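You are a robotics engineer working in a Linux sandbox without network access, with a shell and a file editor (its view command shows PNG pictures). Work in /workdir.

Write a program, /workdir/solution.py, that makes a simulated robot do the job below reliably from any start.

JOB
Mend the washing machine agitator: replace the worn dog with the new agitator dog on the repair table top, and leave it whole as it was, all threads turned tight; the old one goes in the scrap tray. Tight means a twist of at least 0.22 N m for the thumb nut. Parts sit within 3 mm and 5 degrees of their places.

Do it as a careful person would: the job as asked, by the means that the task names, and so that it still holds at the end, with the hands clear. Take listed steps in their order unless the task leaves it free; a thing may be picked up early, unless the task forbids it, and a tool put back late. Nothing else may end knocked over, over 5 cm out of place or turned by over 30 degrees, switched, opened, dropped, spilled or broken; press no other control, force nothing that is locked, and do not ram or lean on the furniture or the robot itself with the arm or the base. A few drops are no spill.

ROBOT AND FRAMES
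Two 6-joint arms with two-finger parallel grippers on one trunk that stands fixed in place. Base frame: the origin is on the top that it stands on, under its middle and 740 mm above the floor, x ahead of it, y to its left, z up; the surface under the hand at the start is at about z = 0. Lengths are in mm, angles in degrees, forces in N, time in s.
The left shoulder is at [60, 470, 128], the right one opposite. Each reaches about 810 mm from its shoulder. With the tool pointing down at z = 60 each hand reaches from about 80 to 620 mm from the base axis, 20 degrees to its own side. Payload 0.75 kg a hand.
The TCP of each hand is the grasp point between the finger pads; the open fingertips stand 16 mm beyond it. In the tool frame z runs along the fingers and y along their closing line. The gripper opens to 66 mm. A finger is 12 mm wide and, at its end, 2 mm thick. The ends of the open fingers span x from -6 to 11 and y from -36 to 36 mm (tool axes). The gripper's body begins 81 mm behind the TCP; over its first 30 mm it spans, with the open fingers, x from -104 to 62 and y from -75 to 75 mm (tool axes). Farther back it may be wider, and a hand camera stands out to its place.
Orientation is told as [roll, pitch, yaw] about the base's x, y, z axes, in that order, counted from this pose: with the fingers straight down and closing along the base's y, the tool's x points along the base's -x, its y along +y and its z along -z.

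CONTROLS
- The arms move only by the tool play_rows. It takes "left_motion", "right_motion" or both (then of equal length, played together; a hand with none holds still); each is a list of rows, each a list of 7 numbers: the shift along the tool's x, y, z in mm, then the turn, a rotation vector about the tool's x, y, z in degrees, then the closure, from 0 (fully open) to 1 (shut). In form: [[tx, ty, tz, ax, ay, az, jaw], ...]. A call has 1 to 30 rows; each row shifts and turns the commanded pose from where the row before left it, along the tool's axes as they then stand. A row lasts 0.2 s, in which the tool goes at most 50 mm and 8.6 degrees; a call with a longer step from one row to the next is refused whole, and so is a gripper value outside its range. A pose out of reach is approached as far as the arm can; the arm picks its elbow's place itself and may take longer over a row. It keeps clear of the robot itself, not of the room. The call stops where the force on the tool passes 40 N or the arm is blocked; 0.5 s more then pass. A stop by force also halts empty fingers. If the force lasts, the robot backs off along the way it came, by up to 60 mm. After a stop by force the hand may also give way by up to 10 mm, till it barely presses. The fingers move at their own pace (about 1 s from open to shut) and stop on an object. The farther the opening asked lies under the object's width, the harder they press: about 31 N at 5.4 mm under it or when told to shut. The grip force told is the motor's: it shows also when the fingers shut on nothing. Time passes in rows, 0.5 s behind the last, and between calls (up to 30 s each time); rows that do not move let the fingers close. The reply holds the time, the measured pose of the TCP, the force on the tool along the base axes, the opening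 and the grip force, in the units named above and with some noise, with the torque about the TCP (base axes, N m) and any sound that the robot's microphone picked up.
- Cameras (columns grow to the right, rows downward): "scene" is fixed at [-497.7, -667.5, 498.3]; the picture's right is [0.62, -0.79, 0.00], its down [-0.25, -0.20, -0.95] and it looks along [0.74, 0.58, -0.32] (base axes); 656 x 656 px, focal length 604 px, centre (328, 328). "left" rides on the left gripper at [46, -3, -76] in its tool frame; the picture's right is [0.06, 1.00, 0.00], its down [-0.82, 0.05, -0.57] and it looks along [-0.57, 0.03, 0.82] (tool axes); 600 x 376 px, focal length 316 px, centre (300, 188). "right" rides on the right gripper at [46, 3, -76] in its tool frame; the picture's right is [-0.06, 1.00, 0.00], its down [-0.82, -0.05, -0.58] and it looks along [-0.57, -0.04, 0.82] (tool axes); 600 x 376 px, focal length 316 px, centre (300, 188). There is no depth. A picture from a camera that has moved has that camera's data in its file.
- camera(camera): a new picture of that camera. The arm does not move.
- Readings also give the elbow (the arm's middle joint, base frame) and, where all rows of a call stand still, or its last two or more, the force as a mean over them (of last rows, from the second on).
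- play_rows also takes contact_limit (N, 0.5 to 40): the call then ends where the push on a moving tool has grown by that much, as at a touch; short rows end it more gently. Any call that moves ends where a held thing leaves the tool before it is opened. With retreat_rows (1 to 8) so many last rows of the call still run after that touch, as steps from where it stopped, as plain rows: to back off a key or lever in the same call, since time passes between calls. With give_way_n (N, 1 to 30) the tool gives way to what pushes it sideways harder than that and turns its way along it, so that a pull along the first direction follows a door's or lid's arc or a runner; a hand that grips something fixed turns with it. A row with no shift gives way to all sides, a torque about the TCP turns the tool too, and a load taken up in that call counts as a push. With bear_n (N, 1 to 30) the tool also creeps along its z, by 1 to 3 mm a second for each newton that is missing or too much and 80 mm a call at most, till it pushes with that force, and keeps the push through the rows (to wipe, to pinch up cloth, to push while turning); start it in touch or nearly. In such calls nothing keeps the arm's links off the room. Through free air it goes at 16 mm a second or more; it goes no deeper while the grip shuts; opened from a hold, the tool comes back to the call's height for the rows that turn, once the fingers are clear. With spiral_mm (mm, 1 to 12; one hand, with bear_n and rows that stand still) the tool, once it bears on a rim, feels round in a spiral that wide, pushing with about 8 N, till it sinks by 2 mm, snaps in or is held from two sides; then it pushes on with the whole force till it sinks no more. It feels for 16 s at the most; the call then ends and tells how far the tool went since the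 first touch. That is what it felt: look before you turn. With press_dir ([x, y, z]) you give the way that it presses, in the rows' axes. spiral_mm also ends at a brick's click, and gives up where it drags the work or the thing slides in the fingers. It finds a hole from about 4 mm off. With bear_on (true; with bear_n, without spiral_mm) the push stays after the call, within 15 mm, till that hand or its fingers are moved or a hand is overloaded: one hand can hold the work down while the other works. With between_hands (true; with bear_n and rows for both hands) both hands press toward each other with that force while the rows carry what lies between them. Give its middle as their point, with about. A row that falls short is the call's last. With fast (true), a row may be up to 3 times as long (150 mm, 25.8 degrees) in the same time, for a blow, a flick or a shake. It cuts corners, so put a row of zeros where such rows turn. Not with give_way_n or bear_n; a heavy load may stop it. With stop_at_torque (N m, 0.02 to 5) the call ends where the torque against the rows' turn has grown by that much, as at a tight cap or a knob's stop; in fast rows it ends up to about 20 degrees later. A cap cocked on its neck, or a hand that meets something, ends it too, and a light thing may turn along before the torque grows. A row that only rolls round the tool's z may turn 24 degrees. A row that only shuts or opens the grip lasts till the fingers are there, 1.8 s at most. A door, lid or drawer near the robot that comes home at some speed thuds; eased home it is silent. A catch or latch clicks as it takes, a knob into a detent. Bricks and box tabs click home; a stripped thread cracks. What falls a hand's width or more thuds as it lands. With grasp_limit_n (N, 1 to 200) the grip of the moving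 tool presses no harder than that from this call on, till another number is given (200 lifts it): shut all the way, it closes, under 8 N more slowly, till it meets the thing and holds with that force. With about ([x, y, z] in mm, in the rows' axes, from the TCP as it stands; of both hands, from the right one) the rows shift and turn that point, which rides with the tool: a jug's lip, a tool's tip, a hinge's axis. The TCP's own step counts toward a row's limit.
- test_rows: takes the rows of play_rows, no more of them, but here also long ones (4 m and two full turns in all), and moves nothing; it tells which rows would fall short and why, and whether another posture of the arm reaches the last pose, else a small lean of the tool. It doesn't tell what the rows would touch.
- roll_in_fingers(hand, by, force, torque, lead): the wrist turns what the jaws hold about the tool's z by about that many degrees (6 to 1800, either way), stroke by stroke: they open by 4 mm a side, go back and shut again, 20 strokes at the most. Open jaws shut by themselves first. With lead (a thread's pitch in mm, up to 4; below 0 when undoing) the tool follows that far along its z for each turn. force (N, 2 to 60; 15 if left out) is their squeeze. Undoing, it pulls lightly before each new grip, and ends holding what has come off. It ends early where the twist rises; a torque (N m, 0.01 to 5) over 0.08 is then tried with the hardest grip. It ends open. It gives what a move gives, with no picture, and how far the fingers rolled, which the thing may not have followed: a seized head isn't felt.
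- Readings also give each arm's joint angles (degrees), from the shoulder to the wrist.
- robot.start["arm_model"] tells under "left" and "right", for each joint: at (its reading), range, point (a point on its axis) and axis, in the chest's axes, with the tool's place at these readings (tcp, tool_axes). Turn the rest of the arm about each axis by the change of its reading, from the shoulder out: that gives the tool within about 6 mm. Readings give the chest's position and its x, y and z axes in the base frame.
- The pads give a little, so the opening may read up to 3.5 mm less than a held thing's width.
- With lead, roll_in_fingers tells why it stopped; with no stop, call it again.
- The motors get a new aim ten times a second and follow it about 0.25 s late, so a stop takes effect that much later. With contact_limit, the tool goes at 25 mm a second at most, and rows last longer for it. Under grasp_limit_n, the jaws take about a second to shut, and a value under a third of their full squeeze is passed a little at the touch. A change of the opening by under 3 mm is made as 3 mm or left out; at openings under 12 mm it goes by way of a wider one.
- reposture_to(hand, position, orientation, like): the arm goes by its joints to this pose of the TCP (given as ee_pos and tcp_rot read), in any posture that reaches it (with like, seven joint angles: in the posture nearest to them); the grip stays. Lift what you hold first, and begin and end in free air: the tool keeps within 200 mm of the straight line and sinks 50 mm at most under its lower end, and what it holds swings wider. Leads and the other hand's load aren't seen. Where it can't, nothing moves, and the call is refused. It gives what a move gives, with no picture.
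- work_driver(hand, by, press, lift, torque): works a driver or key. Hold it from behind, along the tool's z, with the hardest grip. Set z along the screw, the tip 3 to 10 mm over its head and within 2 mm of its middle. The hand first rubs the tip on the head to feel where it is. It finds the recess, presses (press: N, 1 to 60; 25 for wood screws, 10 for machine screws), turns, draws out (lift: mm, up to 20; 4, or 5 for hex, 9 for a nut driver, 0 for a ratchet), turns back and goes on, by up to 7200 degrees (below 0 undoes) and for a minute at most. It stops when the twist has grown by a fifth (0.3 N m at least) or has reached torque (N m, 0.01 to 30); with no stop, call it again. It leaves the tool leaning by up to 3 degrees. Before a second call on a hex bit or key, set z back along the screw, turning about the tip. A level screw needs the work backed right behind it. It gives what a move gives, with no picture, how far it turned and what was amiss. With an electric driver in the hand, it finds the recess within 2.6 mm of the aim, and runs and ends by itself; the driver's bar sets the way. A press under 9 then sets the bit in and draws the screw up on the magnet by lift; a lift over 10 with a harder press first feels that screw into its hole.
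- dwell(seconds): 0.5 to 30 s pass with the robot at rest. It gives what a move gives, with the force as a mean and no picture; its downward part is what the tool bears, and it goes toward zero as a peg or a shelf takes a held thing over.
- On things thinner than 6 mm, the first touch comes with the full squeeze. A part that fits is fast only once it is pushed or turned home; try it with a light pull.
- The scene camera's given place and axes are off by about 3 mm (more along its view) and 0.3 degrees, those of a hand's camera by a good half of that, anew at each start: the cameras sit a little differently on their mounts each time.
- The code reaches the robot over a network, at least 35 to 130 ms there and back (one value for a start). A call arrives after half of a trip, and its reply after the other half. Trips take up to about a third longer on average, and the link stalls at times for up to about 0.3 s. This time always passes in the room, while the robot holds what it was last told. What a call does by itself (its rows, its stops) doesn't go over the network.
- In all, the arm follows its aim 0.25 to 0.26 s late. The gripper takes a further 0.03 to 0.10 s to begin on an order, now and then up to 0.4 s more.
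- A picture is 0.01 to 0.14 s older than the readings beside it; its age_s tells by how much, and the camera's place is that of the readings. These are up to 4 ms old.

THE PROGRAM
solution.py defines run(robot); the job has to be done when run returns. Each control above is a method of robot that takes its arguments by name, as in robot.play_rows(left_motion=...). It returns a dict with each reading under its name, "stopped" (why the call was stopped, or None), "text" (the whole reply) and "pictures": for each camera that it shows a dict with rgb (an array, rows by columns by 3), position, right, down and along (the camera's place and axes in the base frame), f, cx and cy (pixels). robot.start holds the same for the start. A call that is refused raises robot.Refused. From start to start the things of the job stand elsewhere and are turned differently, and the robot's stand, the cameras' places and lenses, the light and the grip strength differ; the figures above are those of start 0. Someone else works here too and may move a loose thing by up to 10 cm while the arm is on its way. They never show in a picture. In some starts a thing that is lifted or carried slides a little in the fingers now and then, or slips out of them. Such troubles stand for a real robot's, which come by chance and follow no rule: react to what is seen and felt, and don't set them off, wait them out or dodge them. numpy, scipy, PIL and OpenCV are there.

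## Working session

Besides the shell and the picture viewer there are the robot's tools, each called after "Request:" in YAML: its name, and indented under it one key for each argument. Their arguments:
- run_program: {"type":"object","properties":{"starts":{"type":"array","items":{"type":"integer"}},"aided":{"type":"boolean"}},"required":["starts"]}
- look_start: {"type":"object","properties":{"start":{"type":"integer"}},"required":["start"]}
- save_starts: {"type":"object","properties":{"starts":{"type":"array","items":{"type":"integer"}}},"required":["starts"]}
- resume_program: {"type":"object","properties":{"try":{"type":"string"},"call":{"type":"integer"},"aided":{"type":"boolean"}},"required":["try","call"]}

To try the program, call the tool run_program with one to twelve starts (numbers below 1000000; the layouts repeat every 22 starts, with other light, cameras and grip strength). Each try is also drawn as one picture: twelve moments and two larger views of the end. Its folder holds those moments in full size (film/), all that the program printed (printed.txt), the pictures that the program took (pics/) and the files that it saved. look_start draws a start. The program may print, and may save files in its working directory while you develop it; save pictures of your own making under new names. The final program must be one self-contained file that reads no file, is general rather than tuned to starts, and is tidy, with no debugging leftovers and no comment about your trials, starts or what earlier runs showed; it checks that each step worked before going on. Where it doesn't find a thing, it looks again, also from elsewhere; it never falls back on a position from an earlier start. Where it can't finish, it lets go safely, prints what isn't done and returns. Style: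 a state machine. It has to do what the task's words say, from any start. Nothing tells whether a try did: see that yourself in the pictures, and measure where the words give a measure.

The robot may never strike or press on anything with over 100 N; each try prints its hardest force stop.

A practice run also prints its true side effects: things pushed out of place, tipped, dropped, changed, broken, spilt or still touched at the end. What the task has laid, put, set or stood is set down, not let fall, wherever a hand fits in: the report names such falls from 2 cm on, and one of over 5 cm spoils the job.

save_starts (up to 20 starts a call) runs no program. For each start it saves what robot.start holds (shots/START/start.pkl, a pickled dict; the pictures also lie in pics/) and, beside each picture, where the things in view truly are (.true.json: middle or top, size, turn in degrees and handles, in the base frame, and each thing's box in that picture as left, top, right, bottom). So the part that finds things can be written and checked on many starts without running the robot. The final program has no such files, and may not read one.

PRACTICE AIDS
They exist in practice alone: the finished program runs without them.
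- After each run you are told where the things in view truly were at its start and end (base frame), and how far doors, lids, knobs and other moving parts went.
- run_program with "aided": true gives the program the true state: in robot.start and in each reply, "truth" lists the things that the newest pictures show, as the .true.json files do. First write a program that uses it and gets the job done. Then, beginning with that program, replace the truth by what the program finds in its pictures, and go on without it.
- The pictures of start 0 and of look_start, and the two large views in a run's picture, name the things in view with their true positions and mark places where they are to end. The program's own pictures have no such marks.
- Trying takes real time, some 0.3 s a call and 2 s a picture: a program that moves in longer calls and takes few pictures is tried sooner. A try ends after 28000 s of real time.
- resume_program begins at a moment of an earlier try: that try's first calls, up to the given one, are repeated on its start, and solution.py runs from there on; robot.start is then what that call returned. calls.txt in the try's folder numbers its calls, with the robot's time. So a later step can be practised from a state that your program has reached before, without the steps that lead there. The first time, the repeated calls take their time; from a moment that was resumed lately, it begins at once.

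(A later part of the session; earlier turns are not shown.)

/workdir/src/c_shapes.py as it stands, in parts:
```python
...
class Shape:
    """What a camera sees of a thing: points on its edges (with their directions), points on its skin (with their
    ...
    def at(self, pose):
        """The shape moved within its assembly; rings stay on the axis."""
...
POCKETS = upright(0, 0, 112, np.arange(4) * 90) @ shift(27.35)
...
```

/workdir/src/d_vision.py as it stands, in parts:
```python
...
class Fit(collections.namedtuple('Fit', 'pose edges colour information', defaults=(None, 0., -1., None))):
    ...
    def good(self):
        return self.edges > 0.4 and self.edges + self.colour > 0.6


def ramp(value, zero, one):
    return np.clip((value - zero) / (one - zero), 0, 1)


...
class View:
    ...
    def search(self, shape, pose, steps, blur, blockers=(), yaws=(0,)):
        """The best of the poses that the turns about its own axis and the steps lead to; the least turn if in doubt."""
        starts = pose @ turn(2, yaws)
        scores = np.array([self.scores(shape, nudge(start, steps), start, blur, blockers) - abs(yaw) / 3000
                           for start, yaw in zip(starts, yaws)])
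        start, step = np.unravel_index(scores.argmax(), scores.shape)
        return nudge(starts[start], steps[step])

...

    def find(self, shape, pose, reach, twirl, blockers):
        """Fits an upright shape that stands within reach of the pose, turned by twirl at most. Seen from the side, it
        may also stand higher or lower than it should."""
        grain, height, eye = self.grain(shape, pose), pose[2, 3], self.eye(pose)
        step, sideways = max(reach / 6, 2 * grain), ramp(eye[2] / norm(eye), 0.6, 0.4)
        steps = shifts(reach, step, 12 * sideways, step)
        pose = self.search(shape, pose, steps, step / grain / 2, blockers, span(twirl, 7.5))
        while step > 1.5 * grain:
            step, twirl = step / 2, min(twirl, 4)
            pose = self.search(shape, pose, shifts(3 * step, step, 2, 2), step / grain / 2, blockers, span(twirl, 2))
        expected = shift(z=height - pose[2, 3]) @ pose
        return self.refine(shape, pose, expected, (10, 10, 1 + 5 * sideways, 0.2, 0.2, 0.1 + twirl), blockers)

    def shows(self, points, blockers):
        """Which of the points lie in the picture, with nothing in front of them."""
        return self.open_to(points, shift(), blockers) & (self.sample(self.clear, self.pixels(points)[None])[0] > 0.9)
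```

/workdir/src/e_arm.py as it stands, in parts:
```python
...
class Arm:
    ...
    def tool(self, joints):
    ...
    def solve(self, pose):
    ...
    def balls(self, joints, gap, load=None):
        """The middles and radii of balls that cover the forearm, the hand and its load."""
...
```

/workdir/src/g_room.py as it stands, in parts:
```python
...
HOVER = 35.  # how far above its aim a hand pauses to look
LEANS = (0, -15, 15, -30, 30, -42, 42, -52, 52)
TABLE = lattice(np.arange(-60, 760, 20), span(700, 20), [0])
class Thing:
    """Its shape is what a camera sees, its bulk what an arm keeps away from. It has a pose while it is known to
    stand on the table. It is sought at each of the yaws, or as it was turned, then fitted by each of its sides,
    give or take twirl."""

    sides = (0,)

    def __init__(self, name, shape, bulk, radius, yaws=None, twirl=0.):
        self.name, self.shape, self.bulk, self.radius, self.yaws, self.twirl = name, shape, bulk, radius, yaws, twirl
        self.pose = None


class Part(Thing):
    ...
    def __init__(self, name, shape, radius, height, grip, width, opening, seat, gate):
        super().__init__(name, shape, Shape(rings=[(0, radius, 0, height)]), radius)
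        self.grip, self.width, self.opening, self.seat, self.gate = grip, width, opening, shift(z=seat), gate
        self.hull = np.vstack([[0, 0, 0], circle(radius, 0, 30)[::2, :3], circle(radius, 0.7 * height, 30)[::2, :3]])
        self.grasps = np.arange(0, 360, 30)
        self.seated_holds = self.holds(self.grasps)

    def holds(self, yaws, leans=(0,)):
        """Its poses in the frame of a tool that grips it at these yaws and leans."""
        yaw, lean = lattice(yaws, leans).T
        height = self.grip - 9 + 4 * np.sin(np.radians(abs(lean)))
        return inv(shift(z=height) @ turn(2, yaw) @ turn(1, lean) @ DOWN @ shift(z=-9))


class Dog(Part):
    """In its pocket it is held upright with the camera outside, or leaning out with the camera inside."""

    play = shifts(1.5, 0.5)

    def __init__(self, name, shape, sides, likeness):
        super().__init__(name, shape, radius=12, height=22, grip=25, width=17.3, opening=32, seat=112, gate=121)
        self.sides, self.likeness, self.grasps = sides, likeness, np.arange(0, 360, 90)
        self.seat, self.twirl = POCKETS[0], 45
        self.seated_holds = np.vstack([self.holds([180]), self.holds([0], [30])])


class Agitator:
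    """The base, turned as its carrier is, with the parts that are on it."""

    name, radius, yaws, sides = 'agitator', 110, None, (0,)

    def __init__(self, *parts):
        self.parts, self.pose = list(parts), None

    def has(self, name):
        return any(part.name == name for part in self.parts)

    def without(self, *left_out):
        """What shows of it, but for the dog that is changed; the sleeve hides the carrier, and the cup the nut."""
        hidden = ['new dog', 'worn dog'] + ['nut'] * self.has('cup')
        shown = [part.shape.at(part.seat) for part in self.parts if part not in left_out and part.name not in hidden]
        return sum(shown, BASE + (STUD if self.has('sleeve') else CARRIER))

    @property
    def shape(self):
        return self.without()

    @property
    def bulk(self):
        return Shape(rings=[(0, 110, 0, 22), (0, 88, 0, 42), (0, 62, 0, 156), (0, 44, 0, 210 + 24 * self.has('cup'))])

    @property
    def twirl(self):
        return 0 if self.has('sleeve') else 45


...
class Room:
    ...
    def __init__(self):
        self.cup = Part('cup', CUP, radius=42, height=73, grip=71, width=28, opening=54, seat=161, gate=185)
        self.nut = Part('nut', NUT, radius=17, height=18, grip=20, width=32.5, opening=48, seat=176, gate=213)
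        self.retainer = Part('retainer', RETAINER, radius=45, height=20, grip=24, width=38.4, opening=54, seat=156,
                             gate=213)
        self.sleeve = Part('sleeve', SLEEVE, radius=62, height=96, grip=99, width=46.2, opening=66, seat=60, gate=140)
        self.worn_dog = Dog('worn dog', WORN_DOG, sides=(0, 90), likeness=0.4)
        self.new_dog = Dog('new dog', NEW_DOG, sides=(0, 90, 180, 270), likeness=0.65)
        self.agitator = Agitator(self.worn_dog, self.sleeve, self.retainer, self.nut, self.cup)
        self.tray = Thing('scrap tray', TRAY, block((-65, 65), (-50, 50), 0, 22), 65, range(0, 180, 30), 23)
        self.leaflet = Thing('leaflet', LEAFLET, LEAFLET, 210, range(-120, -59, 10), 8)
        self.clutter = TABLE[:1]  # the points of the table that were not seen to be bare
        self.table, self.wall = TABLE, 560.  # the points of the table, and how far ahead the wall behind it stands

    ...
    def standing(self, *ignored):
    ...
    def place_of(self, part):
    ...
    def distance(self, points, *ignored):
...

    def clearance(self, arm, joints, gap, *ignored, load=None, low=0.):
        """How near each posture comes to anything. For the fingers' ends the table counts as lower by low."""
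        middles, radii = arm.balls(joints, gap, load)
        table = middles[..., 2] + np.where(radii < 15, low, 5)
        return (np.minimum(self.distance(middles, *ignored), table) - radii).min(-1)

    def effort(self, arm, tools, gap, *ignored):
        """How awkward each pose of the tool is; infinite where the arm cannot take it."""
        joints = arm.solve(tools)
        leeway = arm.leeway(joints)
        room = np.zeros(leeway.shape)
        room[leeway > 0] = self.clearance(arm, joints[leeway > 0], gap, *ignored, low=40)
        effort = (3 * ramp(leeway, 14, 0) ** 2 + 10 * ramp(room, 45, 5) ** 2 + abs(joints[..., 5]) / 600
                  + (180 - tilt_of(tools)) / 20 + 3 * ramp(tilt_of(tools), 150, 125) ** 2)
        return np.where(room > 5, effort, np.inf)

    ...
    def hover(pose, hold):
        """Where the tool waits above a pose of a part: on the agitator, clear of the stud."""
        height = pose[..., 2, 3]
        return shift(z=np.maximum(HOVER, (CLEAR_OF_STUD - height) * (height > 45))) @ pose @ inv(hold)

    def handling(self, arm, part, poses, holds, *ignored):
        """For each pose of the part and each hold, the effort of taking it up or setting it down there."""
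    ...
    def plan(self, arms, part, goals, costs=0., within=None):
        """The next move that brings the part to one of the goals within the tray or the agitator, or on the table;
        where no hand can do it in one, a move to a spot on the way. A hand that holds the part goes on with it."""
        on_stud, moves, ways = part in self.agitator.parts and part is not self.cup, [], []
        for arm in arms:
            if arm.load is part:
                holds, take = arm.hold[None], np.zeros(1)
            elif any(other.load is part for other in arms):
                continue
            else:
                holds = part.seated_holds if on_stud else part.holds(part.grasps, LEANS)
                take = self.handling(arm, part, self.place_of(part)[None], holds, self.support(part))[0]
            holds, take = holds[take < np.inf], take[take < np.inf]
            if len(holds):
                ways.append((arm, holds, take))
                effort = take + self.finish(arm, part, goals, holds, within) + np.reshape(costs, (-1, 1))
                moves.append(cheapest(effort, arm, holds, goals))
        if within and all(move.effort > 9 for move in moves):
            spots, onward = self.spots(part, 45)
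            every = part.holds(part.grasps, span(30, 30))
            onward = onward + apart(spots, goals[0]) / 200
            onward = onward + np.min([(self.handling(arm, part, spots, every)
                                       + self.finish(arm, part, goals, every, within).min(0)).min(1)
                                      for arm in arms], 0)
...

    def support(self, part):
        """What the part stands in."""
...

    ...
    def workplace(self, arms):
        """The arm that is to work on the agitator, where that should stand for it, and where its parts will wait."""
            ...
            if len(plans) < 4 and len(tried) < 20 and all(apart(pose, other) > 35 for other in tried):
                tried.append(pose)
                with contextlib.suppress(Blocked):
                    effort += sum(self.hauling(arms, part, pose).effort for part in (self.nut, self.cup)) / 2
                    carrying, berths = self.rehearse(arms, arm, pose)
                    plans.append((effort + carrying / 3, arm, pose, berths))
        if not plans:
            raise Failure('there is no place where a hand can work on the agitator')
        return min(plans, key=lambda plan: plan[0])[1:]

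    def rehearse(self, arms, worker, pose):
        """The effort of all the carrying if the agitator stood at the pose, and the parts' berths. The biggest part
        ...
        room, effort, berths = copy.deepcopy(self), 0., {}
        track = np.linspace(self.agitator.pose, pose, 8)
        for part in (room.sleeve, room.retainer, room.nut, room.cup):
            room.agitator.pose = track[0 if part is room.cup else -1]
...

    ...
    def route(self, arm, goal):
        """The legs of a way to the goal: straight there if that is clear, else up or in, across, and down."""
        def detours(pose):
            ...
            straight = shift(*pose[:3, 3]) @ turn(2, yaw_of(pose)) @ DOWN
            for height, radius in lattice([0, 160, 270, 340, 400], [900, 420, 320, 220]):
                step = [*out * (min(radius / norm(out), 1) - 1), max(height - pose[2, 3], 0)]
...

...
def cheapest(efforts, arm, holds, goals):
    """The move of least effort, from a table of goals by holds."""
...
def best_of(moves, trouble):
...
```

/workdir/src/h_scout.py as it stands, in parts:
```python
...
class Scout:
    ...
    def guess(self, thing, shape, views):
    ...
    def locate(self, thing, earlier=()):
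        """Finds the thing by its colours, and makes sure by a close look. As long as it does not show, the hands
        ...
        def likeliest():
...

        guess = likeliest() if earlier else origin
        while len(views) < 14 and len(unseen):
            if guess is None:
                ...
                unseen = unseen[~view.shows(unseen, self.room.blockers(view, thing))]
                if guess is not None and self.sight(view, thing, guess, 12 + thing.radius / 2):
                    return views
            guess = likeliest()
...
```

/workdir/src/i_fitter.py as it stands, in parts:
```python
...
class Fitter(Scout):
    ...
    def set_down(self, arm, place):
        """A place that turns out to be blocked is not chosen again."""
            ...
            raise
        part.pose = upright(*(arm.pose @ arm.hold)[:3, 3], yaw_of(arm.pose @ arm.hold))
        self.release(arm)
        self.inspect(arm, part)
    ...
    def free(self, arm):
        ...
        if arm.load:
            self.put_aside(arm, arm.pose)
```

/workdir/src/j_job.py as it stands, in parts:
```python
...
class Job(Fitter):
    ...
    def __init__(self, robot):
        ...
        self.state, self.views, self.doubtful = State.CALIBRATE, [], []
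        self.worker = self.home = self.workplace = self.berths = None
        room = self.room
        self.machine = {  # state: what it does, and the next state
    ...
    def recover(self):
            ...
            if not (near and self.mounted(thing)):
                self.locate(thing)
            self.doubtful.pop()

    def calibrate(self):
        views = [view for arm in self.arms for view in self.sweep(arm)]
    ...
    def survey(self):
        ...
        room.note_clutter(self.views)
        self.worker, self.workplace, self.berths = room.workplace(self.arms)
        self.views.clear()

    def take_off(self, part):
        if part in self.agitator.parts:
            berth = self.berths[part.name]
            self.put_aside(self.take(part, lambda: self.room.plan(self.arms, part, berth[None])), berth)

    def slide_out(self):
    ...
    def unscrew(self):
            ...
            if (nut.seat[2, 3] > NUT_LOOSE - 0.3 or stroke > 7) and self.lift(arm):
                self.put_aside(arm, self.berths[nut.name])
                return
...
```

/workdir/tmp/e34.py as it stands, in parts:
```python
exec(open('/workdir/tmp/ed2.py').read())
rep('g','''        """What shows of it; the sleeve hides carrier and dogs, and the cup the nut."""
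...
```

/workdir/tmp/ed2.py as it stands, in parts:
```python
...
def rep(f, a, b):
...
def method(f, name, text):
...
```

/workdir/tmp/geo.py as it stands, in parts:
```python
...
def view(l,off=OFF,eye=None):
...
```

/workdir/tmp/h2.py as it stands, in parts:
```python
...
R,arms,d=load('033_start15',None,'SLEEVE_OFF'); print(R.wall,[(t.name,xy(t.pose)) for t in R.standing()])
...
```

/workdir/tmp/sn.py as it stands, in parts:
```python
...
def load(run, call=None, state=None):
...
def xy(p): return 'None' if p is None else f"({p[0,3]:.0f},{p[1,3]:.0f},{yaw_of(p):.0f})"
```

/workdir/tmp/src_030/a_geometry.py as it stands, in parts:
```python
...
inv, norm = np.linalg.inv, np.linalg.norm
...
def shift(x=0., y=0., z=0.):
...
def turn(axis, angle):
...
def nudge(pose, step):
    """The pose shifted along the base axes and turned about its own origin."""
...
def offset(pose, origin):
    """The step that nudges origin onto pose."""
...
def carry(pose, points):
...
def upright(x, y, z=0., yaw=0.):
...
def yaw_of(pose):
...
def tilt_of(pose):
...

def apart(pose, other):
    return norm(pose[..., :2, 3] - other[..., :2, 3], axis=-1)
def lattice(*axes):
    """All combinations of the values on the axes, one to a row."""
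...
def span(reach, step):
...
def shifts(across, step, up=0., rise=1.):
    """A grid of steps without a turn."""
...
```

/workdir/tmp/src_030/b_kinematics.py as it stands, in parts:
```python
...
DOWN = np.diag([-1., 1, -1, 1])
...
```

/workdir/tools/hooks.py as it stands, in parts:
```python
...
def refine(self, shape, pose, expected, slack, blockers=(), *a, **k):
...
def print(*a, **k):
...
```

```bash
cd /workdir; cp -r src tmp/src_033; cat tmp/ed2.py; grep -n "cup" runs/030_start12/out.txt | grep "T(" | sed -E 's/ +/ /g' | cut -c1-150 | tail -22; ls runs | awk -F_ '{printf "%s:%s ", $1, $2}' | sed 's/start//g' | tail -c 700
```

```text
import re
def rep(f, a, b):
    p=[x for x in __import__('glob').glob(f'/workdir/src/{f}_*.py')][0]; s=open(p).read()
    assert s.count(a)==1,(f,a,s.count(a)); open(p,'w').write(s.replace(a,b))
def method(f, name, text):
    p=[x for x in __import__('glob').glob(f'/workdir/src/{f}_*.py')][0]; s=open(p).read()
    m=re.search(rf'\n    def {name}\(.*?(?=\n\n    def |\n\n    @|\n\n\n|\n*\Z)',s,re.S); assert m,name
    open(p,'w').write(s[:m.start()]+('\n'+text.strip('\n') if text else '')+s[m.end()+(0 if text else 1):])
173:[168 t416 r691] sight cup (160.5,241.5,0.0|0.7,0.0) 33.0 -> False (182.8,69.0,0.0|0.7,0.0) T(124,246,-6|-140,90) #55 e0.26 c0.84 all[0.26]
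176:[171 t426 r706] sight cup (108.0,273.0,0.0|0.7,0.0) 33.0 -> False (182.8,69.0,0.0|0.7,0.0) T(124,246,-6|-140,90) #56 e0.24 c0.67 all[0.24]
178:[173 t433 r718] sight cup (160.5,210.0,0.0|0.7,0.0) 33.0 -> False (182.8,69.0,0.0|0.7,0.0) T(124,246,-6|-140,90) #57 e0.18 c0.41 all[0.18]
187:[178 t445 r737] sight cup (182.8,69.0,0.0|0.7,0.0) 33.0 -> False (182.8,69.0,0.0|0.7,0.0) T(124,246,-6|-140,90) #59 e0.19 c-0.70 all[0.19]
191:[186 t470 r774] sight cup (118.5,241.5,0.0|0.7,0.0) 33.0 -> False (182.8,69.0,0.0|0.7,0.0) T(124,246,-6|-140,90) #62 e0.15 c0.62 all[0.15]
193:[188 t476 r783] sight cup (129.0,241.5,0.0|0.7,0.0) 33.0 -> False (182.8,69.0,0.0|0.7,0.0) T(124,246,-6|-140,90) #63 e0.25 c0.91 all[0.25]
195:[190 t479 r788] sight cup (129.0,210.0,0.0|0.7,0.0) 33.0 -> False (182.8,69.0,0.0|0.7,0.0) T(124,246,-6|-140,90) #64 e0.28 c0.75 all[0.28]
198:[193 t490 r805] sight cup (129.0,210.0,0.0|0.7,0.0) 33.0 -> False (182.8,69.0,0.0|0.7,0.0) T(124,246,-6|-140,90) #65 e0.38 c0.27 all[0.38]
201:[197 t504 r827] sight cup (150.0,241.5,0.0|0.7,0.0) 33.0 -> False (182.8,69.0,0.0|0.7,0.0) T(124,246,-6|-140,90) #66 e0.17 c0.61 all[0.17]
203:[200 t515 r843] sight cup (129.0,273.0,0.0|0.7,0.0) 33.0 -> False (182.8,69.0,0.0|0.7,0.0) T(124,246,-6|-140,90) #67 e0.21 c0.66 all[0.21]
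205:[202 t521 r851] sight cup (129.0,273.0,0.0|0.7,0.0) 33.0 -> False (182.8,69.0,0.0|0.7,0.0) T(124,246,-6|-140,90) #68 e0.28 c0.69 all[0.28]
208:[205 t532 r866] sight cup (160.5,241.5,0.0|0.7,0.0) 33.0 -> False (182.8,69.0,0.0|0.7,0.0) T(124,246,-6|-140,90) #69 e0.23 c0.89 all[0.23]
210:[207 t538 r876] sight cup (97.5,241.5,0.0|0.7,0.0) 33.0 -> False (182.8,69.0,0.0|0.7,0.0) T(124,246,-6|-140,90) #70 e0.38 c0.91 all[0.38]
213:[210 t548 r888] sight cup (97.5,210.0,0.0|0.7,0.0) 33.0 -> False (182.8,69.0,0.0|0.7,0.0) T(124,246,-6|-140,90) #71 e0.30 c0.59 all[0.3]
215:[212 t554 r897] sight cup (97.5,210.0,0.0|0.7,0.0) 33.0 -> False (182.8,69.0,0.0|0.7,0.0) T(124,246,-6|-140,90) #72 e0.26 c0.78 all[0.26]
224:[218 t571 r920] sight cup (182.8,69.0,0.0|0.7,0.0) 33.0 -> False (182.8,69.0,0.0|0.7,0.0) T(124,246,-6|-140,90) #74 e0.39 c-0.88 all[0.39]
228:[225 t591 r947] sight cup (129.0,252.0,0.0|0.7,0.0) 33.0 -> False (182.8,69.0,0.0|0.7,0.0) T(124,246,-6|-140,90) #77 e0.25 c0.98 all[0.25]
230:[227 t597 r956] sight cup (129.0,241.5,0.0|0.7,0.0) 33.0 -> False (182.8,69.0,0.0|0.7,0.0) T(124,246,-6|-140,90) #78 e0.18 c0.65 all[0.18]
232:[230 t606 r970] sight cup (129.0,220.5,0.0|0.7,0.0) 33.0 -> False (182.8,69.0,0.0|0.7,0.0) T(124,246,-6|-140,90) #79 e0.26 c0.43 all[0.26]
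235:[233 t617 r987] sight cup (129.0,210.0,0.0|0.7,0.0) 33.0 -> False (182.8,69.0,0.0|0.7,0.0) T(124,246,-6|-140,90) #80 e0.32 c0.29 all[0.32]
238:[236 t626 r1000] sight cup (118.5,273.0,0.0|0.7,0.0) 33.0 -> False (182.8,69.0,0.0|0.7,0.0) T(124,246,-6|-140,90) #81 e0.19 c0.66 all[0.19]
240:[239 t636 r1015] sight cup (160.5,241.5,0.0|0.7,0.0) 33.0 -> False (182.8,69.0,0.0|0.7,0.0) T(124,246,-6|-140,90) #82 e0.27 c0.58 all[0.27]
003:0 004:0 005:0 006:0 006:16 006:7 006:9 007:21 008:0 008:10 008:15 008:7 009:0 010:0 011:0 012:0 013:0 014:0 015:0 015:18 015:9 016:0 017:0 018:0 019:0 020:0 021:0 022:0 022:1 022:10 022:2 022:3 022:4 022:5 022:6 022:7 022:8 022:9 023:11 023:12 023:13 023:14 023:15 023:16 023:17 023:18 023:19 023:20 023:21 024:10 024:9 025:9 026:9 027:9 028:9 029:0 029:10 029:13 029:17 029:2 029:21 029:6 029:9 030:1 030:11 030:12 030:14 030:15 030:16 030:18 030:3 030:4 030:5 030:7 030:8 031:0 032:0 033:0 033:1 033:14 033:15 033:18 033:19 033:2 033:20 033:34 033:35 033:4 033:43 
```

```bash
cd /workdir; cat > tmp/e1.py <<'EOF'
exec(open('/workdir/tmp/ed2.py').read())
# hauling: the track is judged when the workplace is chosen
method('g','hauling','''
    def track(self, goal):
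        """The poses of the agitator on its straight way to the goal."""
        start = self.agitator.pose
        return nudge(start, np.linspace(0, 1, 7)[:, None] * offset(goal, start) * [1, 1, 0, 0, 0, 0])

    def hauling(self, arms, part, goal):
        """The best way to slide the agitator by the part straight to the goal."""
        poses, holds = self.track(goal) @ part.seat, part.holds(np.arange(0, 360, 15), span(40, 10))
        return best_of([cheapest(self.handling(arm, part, poses, holds, self.agitator).max(0, keepdims=True), arm,
                                 holds, [goal]) for arm in arms], 'no hand can slide the agitator')
''')
rep('g','''                tried.append(pose)
                with contextlib.suppress(Blocked):
                    effort += sum(self.hauling(arms, part, pose).effort for part in (self.nut, self.cup)) / 2
                    carrying, berths = self.rehearse(arms, arm, pose)
                    plans.append((effort + carrying / 3, arm, pose, berths))
''','''                tried.append(pose)
                room = self.distance(self.track(pose)[:, :3, 3], self.agitator) - self.agitator.radius
                if room.min() < min(12, room[0] - 1):
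                    continue
                with contextlib.suppress(Blocked):
                    effort += sum(self.hauling(arms, part, pose).effort for part in (self.nut, self.cup)) / 2
                    carrying, berths = self.rehearse(arms, arm, pose)
                    plans.append((effort + 6 * ramp(room[1:].min(), 60, 10) ** 2 + carrying / 3, arm, pose, berths))
''')
rep('g',"        track = np.linspace(self.agitator.pose, pose, 8)\n","        track = self.track(pose)\n")
rep('g',"grip=24, width=38.4, opening=54","grip=24, width=38.4, opening=51")
rep('g',"height=22, grip=25,","height=22, grip=27,")
rep('g','''        return Shape(rings=[(0, 110, 0, 22), (0, 88, 0, 42), (0, 62, 0, 156), (0, 44, 0, 210 + 24 * self.has('cup'))])
''','''        base = Shape(rings=[(0, 110, 0, 22), (0, 88, 0, 42), (0, 62, 0, 60), (0, 42, 0, 134), (0, 25, 0, 210)])
        return sum((part.bulk.at(part.seat) for part in self.parts), base)
''')
rep('g',"lattice([0, 160, 270, 340, 400], [900, 420, 320, 220])","lattice([0, 160, 270, 315, 350, 400], [900, 420, 320, 220])")
EOF
python3 tmp/e1.py; python3 tmp/h2.py | grep -v "^ " | cut -c1-120; cat >> tmp/h2.py <<'EOF'
for place in (upright(490,-175),upright(215,75,0,-60)):
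    try: print([xy(a.tool(l[-1]))+str(a.tool(l[-1])[2,3].round()) for l in R.route(a,R.hover(place,a.hold))])
    except Failure as e: print(e)
EOF
python3 tmp/h2.py | tail -2
```

```text
630.0 [('agitator', '(231,-133,-0)'), ('scrap tray', '(164,230,68)'), ('leaflet', '(392,-485,-95)'), ('cup', '(415,-23,-
[ 61.98   7.51  62.97   1.67 110.13  30.15] 12.870687072592517 [10.23]
[33.55 35.58 55.63  1.44 89.02  1.59] 32.41618957343553 [34.98]
[110. 110. 112. 109.  94.  83.  69.  55.  39.  80. 125.  51.  39.  73.  70.  83. 127.  78.  96.  75.  70.  92.  71.  91.
[ -2.  -7. -11.  10.  19.  40.  39.  24.  30.  47.  35.]
[33.55   nan   nan   nan   nan   nan] [-99. -99. -99. -99.   5.  16.  23.  29.  32.]
[nan nan nan nan 39. 39. 39. 37. 35.]
[ 73.26  53.69  22.25   1.46 104.27 101.3 ] 0.24993446314704926 [25.29]
[116. 125. 135. 151. 123. 129. 126. 122. 115. 157. 178. 174. 124. 140. 155. 171.  82.  47.  88.  95.  49.  25.  68.  81.
[  2. -15.   0.  25.  29.  48.  51.  45.  25.]
[73.26   nan   nan   nan   nan   nan] [-99. -99. -99. -99. -99. -99. -99. -99.   0.]
[nan nan nan nan nan nan nan nan 25.]
[ 65.25  56.36  17.01   1.45 106.83 153.29] -4.988685887666051 [17.72]
[ 92.  94. 100. 111. 121. 128. 127. 126. 132. 141. 131. 172.  70. 105. 139. 158.  83.  26.  37.  41.  68. 116.  98.  87.
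[  5.   2.  -3. -15. -11.   3.  14.  19.  17.  21.  32.  45.  48.  41.  37.  35.  30.  18.]
[65.25   nan   nan   nan   nan   nan] [-99. -99. -99. -99. -99. -99. -99. -99.  -5.]
[nan nan nan nan nan nan nan nan 18.]
['(231,-134,30)350.0', '(490,-175,30)160.0', '(490,-175,30)134.0']
['(175,-66,-30)315.0', '(215,75,-30)134.0']
```

```bash
cd /workdir; cat > tmp/e2.py <<'EOF'
exec(open('/workdir/tmp/ed2.py').read())
rep('a','''def apart(pose, other):''','''def lies(pose):
    """Whether a thing in that pose is on its side."""
    return pose[..., 2, 2] < 0.7


def settled(pose):
    """The pose of a thing at rest: unless it is on its side, it stands straight."""
    return pose if lies(pose) else upright(*pose[:3, 3], yaw_of(pose))


def apart(pose, other):''')
rep('d','''        """The best of the poses that the turns about its own axis and the steps lead to; the least turn if in doubt."""
        starts = pose @ turn(2, yaws)
''','''        """The best of the poses that the turns and the steps lead to; the least turn if in doubt."""
        starts = nudge(pose, np.outer(yaws, np.eye(6)[5]))
''')
method('d','find','''
    def find(self, shape, pose, reach, twirl, blockers):
        """Fits a shape that rests within reach of the pose, turned by twirl at most. Seen from the side, it may also
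        be higher or lower than it should; lying on its side, it may slope as well."""
        grain, height, eye = self.grain(shape, pose), pose[2, 3], (self.pose - pose)[:3, 3]
        step, sideways = max(reach / 6, 2 * grain), ramp(eye[2] / norm(eye), 0.6, 0.4)
        steps, slope = shifts(reach, step, 12 * sideways, step), 0.2 + 5 * lies(pose)
        pose = self.search(shape, pose, steps, step / grain / 2, blockers, span(twirl, 7.5))
        while step > 1.5 * grain:
            step, twirl = step / 2, min(twirl, 4)
            pose = self.search(shape, pose, shifts(3 * step, step, 2, 2), step / grain / 2, blockers, span(twirl, 2))
        expected = shift(z=height - pose[2, 3]) @ pose
        return self.refine(shape, pose, expected, (10, 10, 0.8 + slope + 5 * sideways, slope, slope, 0.1 + twirl),
                           blockers)
''')
rep('g',"LEANS = (0, -15, 15, -30, 30, -42, 42, -52, 52)","LEANS = (0, -15, 15, -30, 30, -40, 40, -47, 47, -53, 53, -75, 75)")
rep('g','''    give or take twirl."""

    sides = (0,)
''','''    give or take twirl. Its flanks are its poses when it has fallen on its side."""

    sides, flanks = (0,), ()
''')
rep('g','''        self.grasps = np.arange(0, 360, 30)
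        self.seated_holds = self.holds(self.grasps)
''','''        self.grasps, self.skews = np.arange(0, 360, 30), np.zeros(12)
        self.seated_holds, self.berth = self.holds(self.grasps), None
        if height > radius:
            self.flanks = shift(z=[radius]) @ turn(1, 90) @ shift(z=-height / 2)
''')
rep('g','''turn(1, lean) @ DOWN @ shift(z=-9))

''','''turn(1, lean) @ DOWN @ shift(z=-9))

    def loose_holds(self, pose):
        """All holds by which it may be taken up from the pose, and what speaks against each. Lying on its side, it
        is taken a little higher."""
        sunk = inv(pose) @ shift(z=-4 * lies(pose)) @ pose
        return self.holds(self.grasps + self.skews, LEANS) @ sunk, np.repeat(abs(self.skews) / 4, len(LEANS))

''')
rep('g','''    """In its pocket it is held upright with the camera outside, or leaning out with the camera inside."""
''','''    """In its pocket it is held upright with the camera outside, or leaning out with the camera inside. Off the table
    it may be taken somewhat askew, if need be."""
''')
rep('g','''        self.sides, self.likeness, self.grasps = sides, likeness, np.arange(0, 360, 90)
        self.seat, self.twirl = POCKETS[0], 45
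''','''        self.sides, self.likeness, self.seat, self.twirl = sides, likeness, POCKETS[0], 45
        self.grasps, self.skews = lattice(np.arange(0, 360, 90), [0, -17, 17]).T
        self.flanks = shift(z=9) @ turn(1, 90) @ turn(2, sides) @ shift(z=-11)
''')
rep('g',"    name, radius, yaws, sides = 'agitator', 110, None, (0,)","    name, radius, yaws, sides, flanks = 'agitator', 110, None, (0,), ()")
rep('g','''        height = pose[..., 2, 3]
''','''        height = pose[..., 2, 3] * ~lies(pose)
''')
rep('g','''                holds = part.seated_holds if on_stud else part.holds(part.grasps, LEANS)
                take = self.handling(arm, part, self.place_of(part)[None], holds, self.support(part))[0]
''','''                holds, take = (part.seated_holds, 0) if on_stud else part.loose_holds(self.place_of(part))
                take = take + self.handling(arm, part, self.place_of(part)[None], holds, self.support(part))[0]
''')
rep('g',"every = part.holds(part.grasps, span(30, 30))","every = part.holds(np.unique(part.grasps), span(30, 30))")
rep('g','''    def support(self, part):''','''    def righting(self, arms, part):
        """The goals for a part that lies on its side, and their costs: upright, or else lying more handily."""
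        spots, costs = self.spots(part, 45)
        costs += apart(spots, part.pose) / 100
        lying = spots @ shift(*-carry(part.pose, part.shape.skin[:, :3]).mean(0)[:2]) @ part.pose
        holds = part.holds(np.unique(part.grasps), (-47, 47))
        onward = np.min([self.handling(arm, part, lying, holds).min(1) for arm in arms], 0)
        return np.vstack([spots, lying[onward < np.inf]]), np.r_[costs, (costs + onward + 12)[onward < np.inf]]

    def support(self, part):''')
rep('g','''    def clearance(self, arm, joints, gap, *ignored, load=None, low=0.):
        """How near each posture comes to anything. For the fingers' ends the table counts as lower by low."""
        middles, radii = arm.balls(joints, gap, load)
        table = middles[..., 2] + np.where(radii < 15, low, 5)
        return (np.minimum(self.distance(middles, *ignored), table) - radii).min(-1)
''','''    def clearance(self, arm, joints, gap, *ignored, load=None, low=1.):
        """How near each posture comes to anything. The height of the fingers' ends counts low times over."""
        middles, radii = arm.balls(joints, gap, load)
        table = (middles[..., 2] - radii) * np.where(radii < 15, low, 1) + 5 * (radii > 0)
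        return np.minimum(self.distance(middles, *ignored) - radii, table).min(-1)
''')
rep('g',"*ignored, low=40)","*ignored, low=8)")
method('h','sight','''
    def sight(self, view, thing, guess, reach, turned=True, flanks=()):
        """Takes the thing's pose from the view; tells whether the view showed it within reach of the guess, or lying
        there on one of the flanks."""
        blockers, twirl = self.room.blockers(view, thing), max(thing.twirl, 15 * lies(guess))
        sides, twirl = (thing.sides, twirl) if turned else ([0], min(twirl, 4))
        fits = [view.find(thing.shape, guess @ turn(2, side), reach, twirl, blockers) for side in sides]
        fit = max(fits, key=lambda fit: fit.merit + 0.08 * (fit is fits[0]))
        if fit.edges < 0.75:
            fits = [fit] + [view.find(thing.shape, upright(*guess[:2, 3], 0, yaw) @ flank, reach, 23, blockers)
                            for flank in flanks for yaw in range(0, 360, 45)]
            fit = max(fits, key=lambda fit: fit.merit + 0.1 * (fit is fits[0]))
        if fit.good:
            thing.pose = settled(fit.pose)
        return fit.good
''')
rep('d','''        return self.edges > 0.4 and self.edges + self.colour > 0.6
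''','''        return self.edges > 0.4 and self.edges + self.colour > 0.6

    @property
    def merit(self):
        return self.edges + self.colour / 4
''')
rep('h','''                if guess is not None and self.sight(view, thing, guess, 12 + thing.radius / 2):
''','''                if guess is not None and self.sight(view, thing, guess, 12 + thing.radius / 2, True, flanks):
''')
rep('h','''        guess = likeliest() if earlier else origin
''','''        guess, flanks = (likeliest(), ()) if earlier else (origin, thing.flanks)
''')
rep('i','''        part.pose = upright(*(arm.pose @ arm.hold)[:3, 3], yaw_of(arm.pose @ arm.hold))
''','''        part.pose = settled(arm.pose @ arm.hold)
''')
method('i','put_aside','''
    def put_aside(self, arm):
        """Sets the load down on a free spot near its berth, or else near the hand."""
        part = arm.load
        spots, cramped = self.room.spots(part)
        costs = cramped / 4 + apart(spots, arm.pose if part.berth is None else part.berth) / 20
        self.set_down(arm, self.room.plan([arm], part, spots, costs).goal)

    def stand_up(self, part):
        """A part that lies on its side is taken with the hand leaning one way, and set down leaning the other."""
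        for _ in range(3):
            if lies(part.pose):
                plan = functools.partial(self.room.plan, self.arms, part, *self.room.righting(self.arms, part))
                self.set_down(self.take(part, plan), plan().goal)
''')
rep('i',"            self.put_aside(arm, arm.pose)","            self.put_aside(arm)")
rep('j','''        self.worker = self.home = self.workplace = self.berths = None
''','''        self.worker = self.home = self.workplace = None
''')
rep('j','''                self.locate(thing)
            self.doubtful.pop()
''','''                self.locate(thing)
                self.stand_up(thing)
            self.doubtful.pop()
''')
rep('j','''        self.worker, self.workplace, self.berths = room.workplace(self.arms)
''','''        self.worker, self.workplace, berths = room.workplace(self.arms)
        for part in self.agitator.parts:
            part.berth = berths.get(part.name)
''')
rep('j','''            berth = self.berths[part.name]
            self.put_aside(self.take(part, lambda: self.room.plan(self.arms, part, berth[None])), berth)
''','''            self.put_aside(self.take(part, lambda: self.room.plan(self.arms, part, part.berth[None])))
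''')
rep('j',"self.put_aside(arm, self.berths[nut.name])","self.put_aside(arm)")
EOF
python3 tmp/e2.py; cat > tmp/h3.py <<'EOF'
exec(open('/workdir/tmp/sn.py').read())
R,arms,d=load('033_start18',459); print(R.wall,[(t.name,xy(t.pose)) for t in R.standing()])
dog=R.new_dog
def go():
    try:
        t=time.time(); m=R.plan(arms,dog,(R.agitator.pose@dog.seat)[None],0,R.agitator); T=dog.pose@inv(m.hold)
        return f'{m.arm.side} {m.effort:.1f} lean {180-tilt_of(T):.0f} yaw {yaw_of(inv(m.hold)):.0f} {xy(m.goal)} q{m.arm.solve(T).round()} {time.time()-t:.1f}s'
    except Failure as e: return str(e)
print(go())
for x,y in ((19,-205),(11,-188),(0,-170),(39,-170),(0,-120)):
  for w in (0,15,30,45,60,75,105):
    dog.pose=upright(x,y,0,w); print(x,y,w,go())
EOF
python3 tmp/h3.py
```

```text
Traceback (most recent call last):
  File "/workdir/tmp/h3.py", line 2, in <module>
    R,arms,d=load('033_start18',459); print(R.wall,[(t.name,xy(t.pose)) for t in R.standing()])
             ~~~~^^^^^^^^^^^^^^^^^^^
  File "<string>", line 5, in load
IndexError: list index out of range
```

```bash
cd /workdir; ls runs/033_start18/ | grep DOG_IN; sed -i "s/load('033_start18',459)/load('033_start18',463)/" tmp/h3.py; python3 tmp/h3.py
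```

```text
snap_439_DOG_IN.pkl
snap_454_DOG_IN.pkl
snap_463_DOG_IN.pkl
snap_472_DOG_IN.pkl
snap_480_DOG_IN.pkl
snap_488_DOG_IN.pkl
630.0 [('agitator', '(256,-201,-146)'), ('scrap tray', '(296,144,96)'), ('leaflet', '(520,-418,-88)'), ('cup', '(440,-100,0)'), ('nut', '(161,-328,-60)'), ('retainer', '(266,-599,-61)'), ('sleeve', '(289,-425,-60)'), ('worn dog', '(296,144,-146)'), ('new dog', '(11,-188,106)')]
right 36.1 lean 53 yaw 90 (355,-585,-0) q[  75.   22.  122.   35.   75. -151.] 0.3s
19 -205 0 right 25.0 lean 40 yaw 180 (355,0,180) q[  74.    8.  136.   37.   58. -141.] 0.3s
19 -205 15 right 28.6 lean 40 yaw 163 (310,0,-120) q[  74.    7.  136.   38.   57. -140.] 0.3s
19 -205 30 right 32.0 lean 47 yaw 107 (355,-585,-0) q[  70.   -3.  157.   75.   41. -144.] 0.3s
19 -205 45 right 26.6 lean 40 yaw 107 (355,-585,-0) q[  72.   -2.  149.   54.   44. -133.] 0.3s
19 -205 60 right 18.5 lean 40 yaw 90 (310,0,-60) q[  73.   -2.  150.   55.   43. -132.] 0.3s
19 -205 75 right 20.4 lean 40 yaw 90 (310,0,-60) q[  72.    3.  143.   45.   51. -136.] 0.3s
19 -205 105 right 28.5 lean 40 yaw 73 (355,0,-60) q[  74.    7.  136.   38.   57. -140.] 0.3s
11 -188 0 right 34.1 lean 47 yaw 180 (130,0,-0) q[  73.   13.  132.   42.   63. -145.] 0.3s
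11 -188 15 right 39.2 lean 47 yaw 163 (400,0,180) q[  73.   13.  133.   43.   62. -145.] 0.3s
11 -188 30 right 33.4 lean 47 yaw 107 (355,-585,-0) q[  74.   -1.  155.   78.   39. -143.] 0.3s
11 -188 45 right 28.1 lean 47 yaw 90 (355,0,-60) q[  75.   -2.  156.   81.   38. -143.] 0.3s
11 -188 60 right 26.9 lean 47 yaw 90 (355,0,-60) q[  71.    3.  148.   64.   47. -142.] 0.3s
11 -188 75 right 29.4 lean 47 yaw 90 (355,0,-60) q[  71.    8.  140.   52.   55. -143.] 0.3s
11 -188 105 right 37.2 lean 53 yaw 90 (355,-585,-0) q[  74.   21.  123.   36.   74. -151.] 0.3s
0 -170 0 right 34.5 lean 47 yaw 163 (400,0,180) q[  75.    9.  139.   55.   53. -141.] 0.3s
0 -170 15 no hand can bring the new dog to its place
0 -170 30 right 41.7 lean 53 yaw 107 (355,-585,-0) q[  75.    4.  154.   89.   44. -153.] 0.3s
0 -170 45 right 40.5 lean 53 yaw 107 (355,-585,-0) q[  72.    9.  145.   70.   51. -149.] 0.3s
0 -170 60 right 34.5 lean 47 yaw 107 (355,-585,-0) q[  75.   11.  136.   52.   55. -141.] 0.3s
0 -170 75 right 28.6 lean 47 yaw 90 (355,0,-60) q[  75.   10.  137.   53.   54. -141.] 0.3s
0 -170 105 no hand can bring the new dog to its place
39 -170 0 right 27.6 lean 40 yaw 180 (355,0,180) q[  73.   13.  127.   35.   61. -139.] 0.3s
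39 -170 15 right 31.6 lean 40 yaw 163 (310,0,-120) q[  72.   13.  128.   36.   60. -138.] 0.3s
39 -170 30 right 27.9 lean 40 yaw 107 (355,-585,-0) q[  73.   -1.  148.   62.   36. -127.] 0.3s
39 -170 45 right 19.6 lean 40 yaw 90 (310,0,-60) q[  73.   -1.  148.   64.   35. -127.] 0.3s
39 -170 60 right 22.1 lean 40 yaw 90 (310,0,-60) q[  71.    4.  142.   52.   45. -130.] 0.3s
39 -170 75 right 24.5 lean 40 yaw 90 (310,0,-60) q[  71.    8.  134.   43.   53. -134.] 0.3s
39 -170 105 right 31.4 lean 40 yaw 73 (355,0,-60) q[  72.   13.  128.   36.   60. -138.] 0.3s
0 -120 0 no hand can bring the new dog to its place
0 -120 15 no hand can bring the new dog to its place
0 -120 30 no hand can bring the new dog to its place
0 -120 45 no hand can bring the new dog to its place
0 -120 60 no hand can bring the new dog to its place
0 -120 75 no hand can bring the new dog to its place
0 -120 105 no hand can bring the new dog to its place
```

```bash
cd /workdir; python3 - <<'EOF'
import pickle
d=pickle.load(open('shots/18/start.pkl','rb'))
m=d['arm_model']['right']
for k,v in m.items():
    print(k, v if not isinstance(v,list) else '')
    if isinstance(v,list):
        for x in v: print('   ',x)
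EOF
grep -h ">>" runs/0[23]*/out.txt | grep -v heard | sed -E 's/\[[^]]*\] *//' | cut -c1-160 | sort | uniq -c | sort -rn | head -20; ls tools
```

```text
at 
    19.5
    -13.16
    0.0
    83.92
    -0.14
    110.24
    19.13
range 
    [-175.0, 175.0]
    [-104.0, 70.0]
    [0.0, 0.0]
    [2.0, 178.0]
    [-175.0, 175.0]
    [-105.0, 126.0]
    [-175.0, 175.0]
point 
    [60.0, -470.0, -48.0]
    [60.0, -470.0, 0.0]
    [60.0, -470.0, 0.0]
    [50.3, -473.4, 305.7]
    [228.3, -410.4, 371.6]
    [317.3, -378.9, 404.6]
    [315.7, -379.7, 299.8]
axis 
    [0.0, 0.0, 1.0]
    [-0.3337, 0.9427, 0.0]
    [0.0, 0.0, 0.0]
    [-0.3337, 0.9427, 0.0]
    [0.89, 0.3151, 0.3295]
    [-0.333, 0.9429, -0.0023]
    [-0.0156, -0.008, -0.9998]
slides 
    False
    False
    False
    False
    False
    False
    False
tcp 
    314.2
    -380.5
    204.9
tool_axes 
    [-0.9999, -0.0047, 0.0149]
    [-0.0048, 1.0, -0.0079]
    [-0.0148, -0.008, -0.9999]
      3 >> stopped in row 3 (right hand): the force on the tool passed its limit at 51 N (the readings are from after the stop); the commanded pose is now the measured 
      3 >> stopped in row 3 (left hand): the torque grew by the amount asked; the commanded pose is now the measured one
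      3 >> stopped in row 14 (right hand): the torque grew by the amount asked; the commanded pose is now the measured one
      2 >> stopped in row 6 (left hand): the torque grew by the amount asked; the commanded pose is now the measured one
      2 >> stopped in row 4 (right hand): the force on the tool passed its limit at 54 N (the readings are from after the stop); the commanded pose is now the measured 
      2 >> stopped in row 3 (right hand): the force on the tool passed its limit at 47 N (the readings are from after the stop); the commanded pose is now the measured 
      2 >> stopped in row 19 (right hand): the torque grew by the amount asked; the commanded pose is now the measured one
      2 >> stopped in row 17 (right hand): the torque grew by the amount asked; the commanded pose is now the measured one
      2 >> stopped in row 17 (left hand): the torque grew by the amount asked; the commanded pose is now the measured one
      2 >> stopped in row 16 (left hand): the torque grew by the amount asked; the commanded pose is now the measured one
      1 >> stopped in row 9 (right hand): the torque grew by the amount asked; the commanded pose is now the measured one
      1 >> stopped in row 7 (left hand): the torque grew by the amount asked; the commanded pose is now the measured one
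      1 >> stopped in row 7 (left hand): the held thing left the tool; the commanded pose is now the measured one
      1 >> stopped in row 6 (right hand): the torque grew by the amount asked; the commanded pose is now the measured one
      1 >> stopped in row 5 (right hand): the force on the tool passed its limit at 46 N (the readings are from after the stop); the commanded pose is now the measured 
      1 >> stopped in row 5 (left hand): the held thing left the tool; the commanded pose is now the measured one
      1 >> stopped in row 4 (right hand): the torque grew by the amount asked; the commanded pose is now the measured one
      1 >> stopped in row 4 (right hand): the force on the tool passed its limit at 50 N (the readings are from after the stop); the commanded pose is now the measured 
      1 >> stopped in row 4 (left hand): the force on the tool passed its limit at 70 N (the readings are from after the stop); the commanded pose is now the measured o
      1 >> stopped in row 4 (left hand): the force on the tool passed its limit at 55 N (the readings are from after the stop); the commanded pose is now the measured o
arm3.py
crop.py
dev.py
e1.py
e10.py
e11.py
e12.py
e13.py
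e14.py
e15.py
e16.py
e2.py
e3.py
e4.py
e5.py
e6.py
e7.py
e8.py
e9.py
fit1.py
hooks.py
kin3.py
lib0.py
lib1.py
lib2.py
lib3.py
mk.sh
mkx.sh
mont.py
plot.py
s0.py
s1.py
vis1.py
x1.py
x2.py
x_base.py
```

```bash
cd /workdir; ls -t tools tmp | head -40; head -c 2500 runs/032_start0/printed.txt; echo ------; head -c 1500 runs/031_start0/printed.txt
```

```text
tmp:
h3.py
e2.py
h2.py
e1.py
src_033
h1.py
sn.py
w3.py
pl.py
o1.txt
o2.txt
e34.py
m.png
t11.py
t10.py
e33.py
z2.py
t8.py
t9.py
e32.py
t7.py
e31.py
r1.py
w2.py
src_030
z.py
x_j1.py
lay.py
w1.py
l.sh
ps.txt
t6.py
e30.py
ed2.py
src_029
fin.py
br.py
bh.py
mv.py
------
```

```bash
cd /workdir; cat tmp/x_j1.py; ls runs/031_start0 runs/032_start0; head -c 2500 runs/032_start0/out.txt; echo; head -c 1500 runs/031_start0/out.txt
```

```text
def run(robot):
    a = Arm(robot, 'right'); seen = set()
    a.follow(a.arc(a.pose, upright(200, -280, 120, 50) @ DOWN))
    for z in (25, 150):
      for yaw in (90, 0, 180):
        log('z', z, 'yaw', yaw)
        for x in (160, 130, 100, 70, 40, 10, -20):
            row = ''
            for y in range(-300, -59, 30):
                g = shift(-60, 470, -128) @ upright(x, y, z, yaw) @ DOWN
                st = untwist(inv(a.command) @ g)
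                r = robot.test_rows(right_motion=[[*map(float, st), 0.]]); t = r['text']
                ok = 'short' not in t or 'none' in t.lower() or 'no row' in t.lower()
                k = re.sub(r'[-\d.]+', '#', t)
                if k not in seen: seen.add(k); log('   TEXT', x, y, t)
                row += f" {list(sorted(seen)).index(k) if 0 else ('.' if ok else 'P' if 'another posture' in t and 'no other' not in t else 'X')}{posture(g)[0]:4.0f}"
            log(f'{x:4d}', row)
runs/031_start0:
calls.txt
film
film.png
out.txt
pics
printed.txt
solution.py

runs/032_start0:
calls.txt
film
film.png
out.txt
pics
printed.txt
solution.py
z 25 yaw 90
   TEXT 160 -300 every row is in reach
 160  .  60 .  63 .  67 .  69 .  71 .  73 .  74 .  75 .  76
   TEXT 130 -150 right hand would fall short: row 1 (row 1: the arm would meet the robot's body; short by 7.0 mm and 2.0 degrees; no clear posture reaches the last pose from here; it does with the tool turned by [-11.0, 11.0, 0.0] degrees about the base axes)
 130  .  68 .  71 .  73 .  75 .  76 X  78 X  79 X  80 X  80
 100  .  77 X  79 X  80 X  81 X  82 X  83 X  83 X  84 X  84
  70  X  87 X  87 X  88 X  88 X  88 X  88 X  88 X  88 X  89
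   TEXT 40 -120 right hand would fall short: row 1 (row 1: the arm would meet the robot's body; short by 129.0 mm and 21.0 degrees; no clear posture reaches the last pose from here)
  40  X  97 X  96 X  95 X  94 X  94 X  94 X  93 X  93 X  93
  10  X 106 X 104 X 102 X 101 X 100 X  99 X  98 X  97 X  97
 -20  X 115 X 112 X 109 X 107 X 105 X 104 X 103 X 102 X 101
z 25 yaw 0
 160  .  60 .  63 .  67 .  69 .  71 .  73 .  74 .  75 .  76
 130  .  68 .  71 .  73 .  75 .  76 X  78 X  79 X  80 X  80
 100  .  77 X  79 X  80 X  81 X  82 X  83 X  83 X  84 X  84
  70  X  87 X  87 X  88 X  88 X  88 X  88 X  88 X  88 X  89
  40  X  97 X  96 X  95 X  94 X  94 X  94 X  93 X  93 X  93
  10  X 106 X 104 X 102 X 101 X 100 X  99 X  98 X  97 X  97
 -20  X 115 X 112 X 109 X 107 X 105 X 104 X 103 X 102 X 101
z 25 yaw 180
 160  .  60 .  63 .  67 .  69 .  71 .  73 .  74 .  75 .  76
 130  .  68 .  71 .  73 .  75 .  76 X  78 X  79 X  80 X  80
 100  .  77 X  79 X  80 X  81 X  82 X  83 X  83 X  84 X  84
  70  X  87 X  87 X  88 X  88 X  88 X  88 X  88 X  88 X  89
  40  X  97 X  96 X  95 X  94 X  94 X  94 X  93 X  93 X  93
  10  X 106 X 104 X 102 X 101 X 100 X  99 X  98 X  97 X  97
 -20  X 115 X 112 X 109 X 107 X 105 X 104 X 103 X 102 X 101
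z 150 yaw 90
 160  .  60 .  63 .  67 .  69 .  71 .  73 .  74 .  75 .  76
 130  .  68 .  71 .  73 .  75 .  76 X  78 X  79 X  80 X  80
 100  .  77 X  79 X  80 X  81 X  82 X  83 X  83 X  84 X  84
  70  X  87 X  87 X  88 X  88 X  88 X  88 X  88 X  88 X  89
  40  X  97 X  96 X  95 X  94 X  94 X  94 X  93 X  93 X  93
  10  X 106 X 104 X 102 X 101 X 100 X  99 X  98 X  97 X  97
 -20  X 115 X 112 X 109 X 107 X 105 X 104 X 103 X 102 X 101
z 150 yaw 0
 160  .  60 .  63 .  67 .  69 .  71 .  73 .  74 .  75 .  76
 130  .  68 .  71 .  73 .  75 .  76 X  78 X  79 X  80 X  80
 100  .  77 X  79 X  80 X  81 X  82 X  83 X  83 X  84 X  84
  70  X  87 X  87 X  88 X  88 X  88 X  88 X  88 X  88 X  89
  40  X  97 X  96 X  95 X  94 X  94 X 
right (150.0,-280.0,300.0|60.0,0.0) miss [-1.57 -0.76 -1.3  -0.3   0.06  0.2 ] [ 65. -26. 102.  -0. 105.   5.] [65.0, -26.5, 0.0, 101.9, -0.1, 104.9, 4.7] [-0.7, 0.6, -0.3]
right (40.0,-220.0,300.0|90.0,0.0) EXC the right arm was stopped: out of reach (112.1,-251.8,298.8|72.0,0.1) [ 76. -24. 100.   0. 104.   4.] t: 4.2
left_ee_pos: [300.5, 470.5, 358.7]
left_tcp_rot: [0.1, 1.0, -0.1]
left_force: [-0.8, 0.2, -1.5]
left_torque: [0.02, -0.04, -0.01]
left_finger_gap: 65.9
left_gripper_force: 0.1
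left_joint angles: [0.0, -16.5, 0.0, 81.7, -0.1, 115.9, -0.2]
left_elbow: [31.8, 470.1, 433.1]
right_ee_pos: [112.1, -251.9, 298.8]
right_tcp_rot: [0.1, 0.1, 72.0]
right_force: [0.1, -2.8, -3.0]
right_torque: [-0.03, 
right (40.0,-200.0,150.0|90.0,0.0) EXC the right arm was stopped: out of reach (111.8,-251.4,298.9|72.0,0.1) [ 77. -24. 100.   0. 104.   5.] t: 5.0
left_ee_pos: [300.5, 470.5, 358.8]
left_tcp_rot: [0.1, 1.0, -0.1]
left_force: [-1.7, 0.0, -1.8]
left_torque: [0.03, -0.05, 0.01]
left_finger_gap: 65.9
left_gripper_force: 0.0
left_joint angles: [0.0, -16.5, 0.0, 81.7, -0.1, 115.9, -0.2]
left_elbow: [31.8, 470.1, 433.1]
right_ee_pos: [111.8, -251.5, 298.9]
right_tcp_rot: [0.1, 0.1, 72.0]
right_force: [0.4, -3.1, -1.8]
right_torque: [-0.07, -
right (40.0,-170.0,80.0|90.0,0.0) EXC the right arm was stopped: out of reach (111.8,-251.3,299.0|72.0,0.1) [ 77. -24. 100.   0. 104.   5.] t: 5.8
left_ee_pos: [300.6, 470.5, 358.8]
left_tcp_rot: [0.1, 1.0, -0.1]
left_force: [-1.0, 0.2, -1.2]
```

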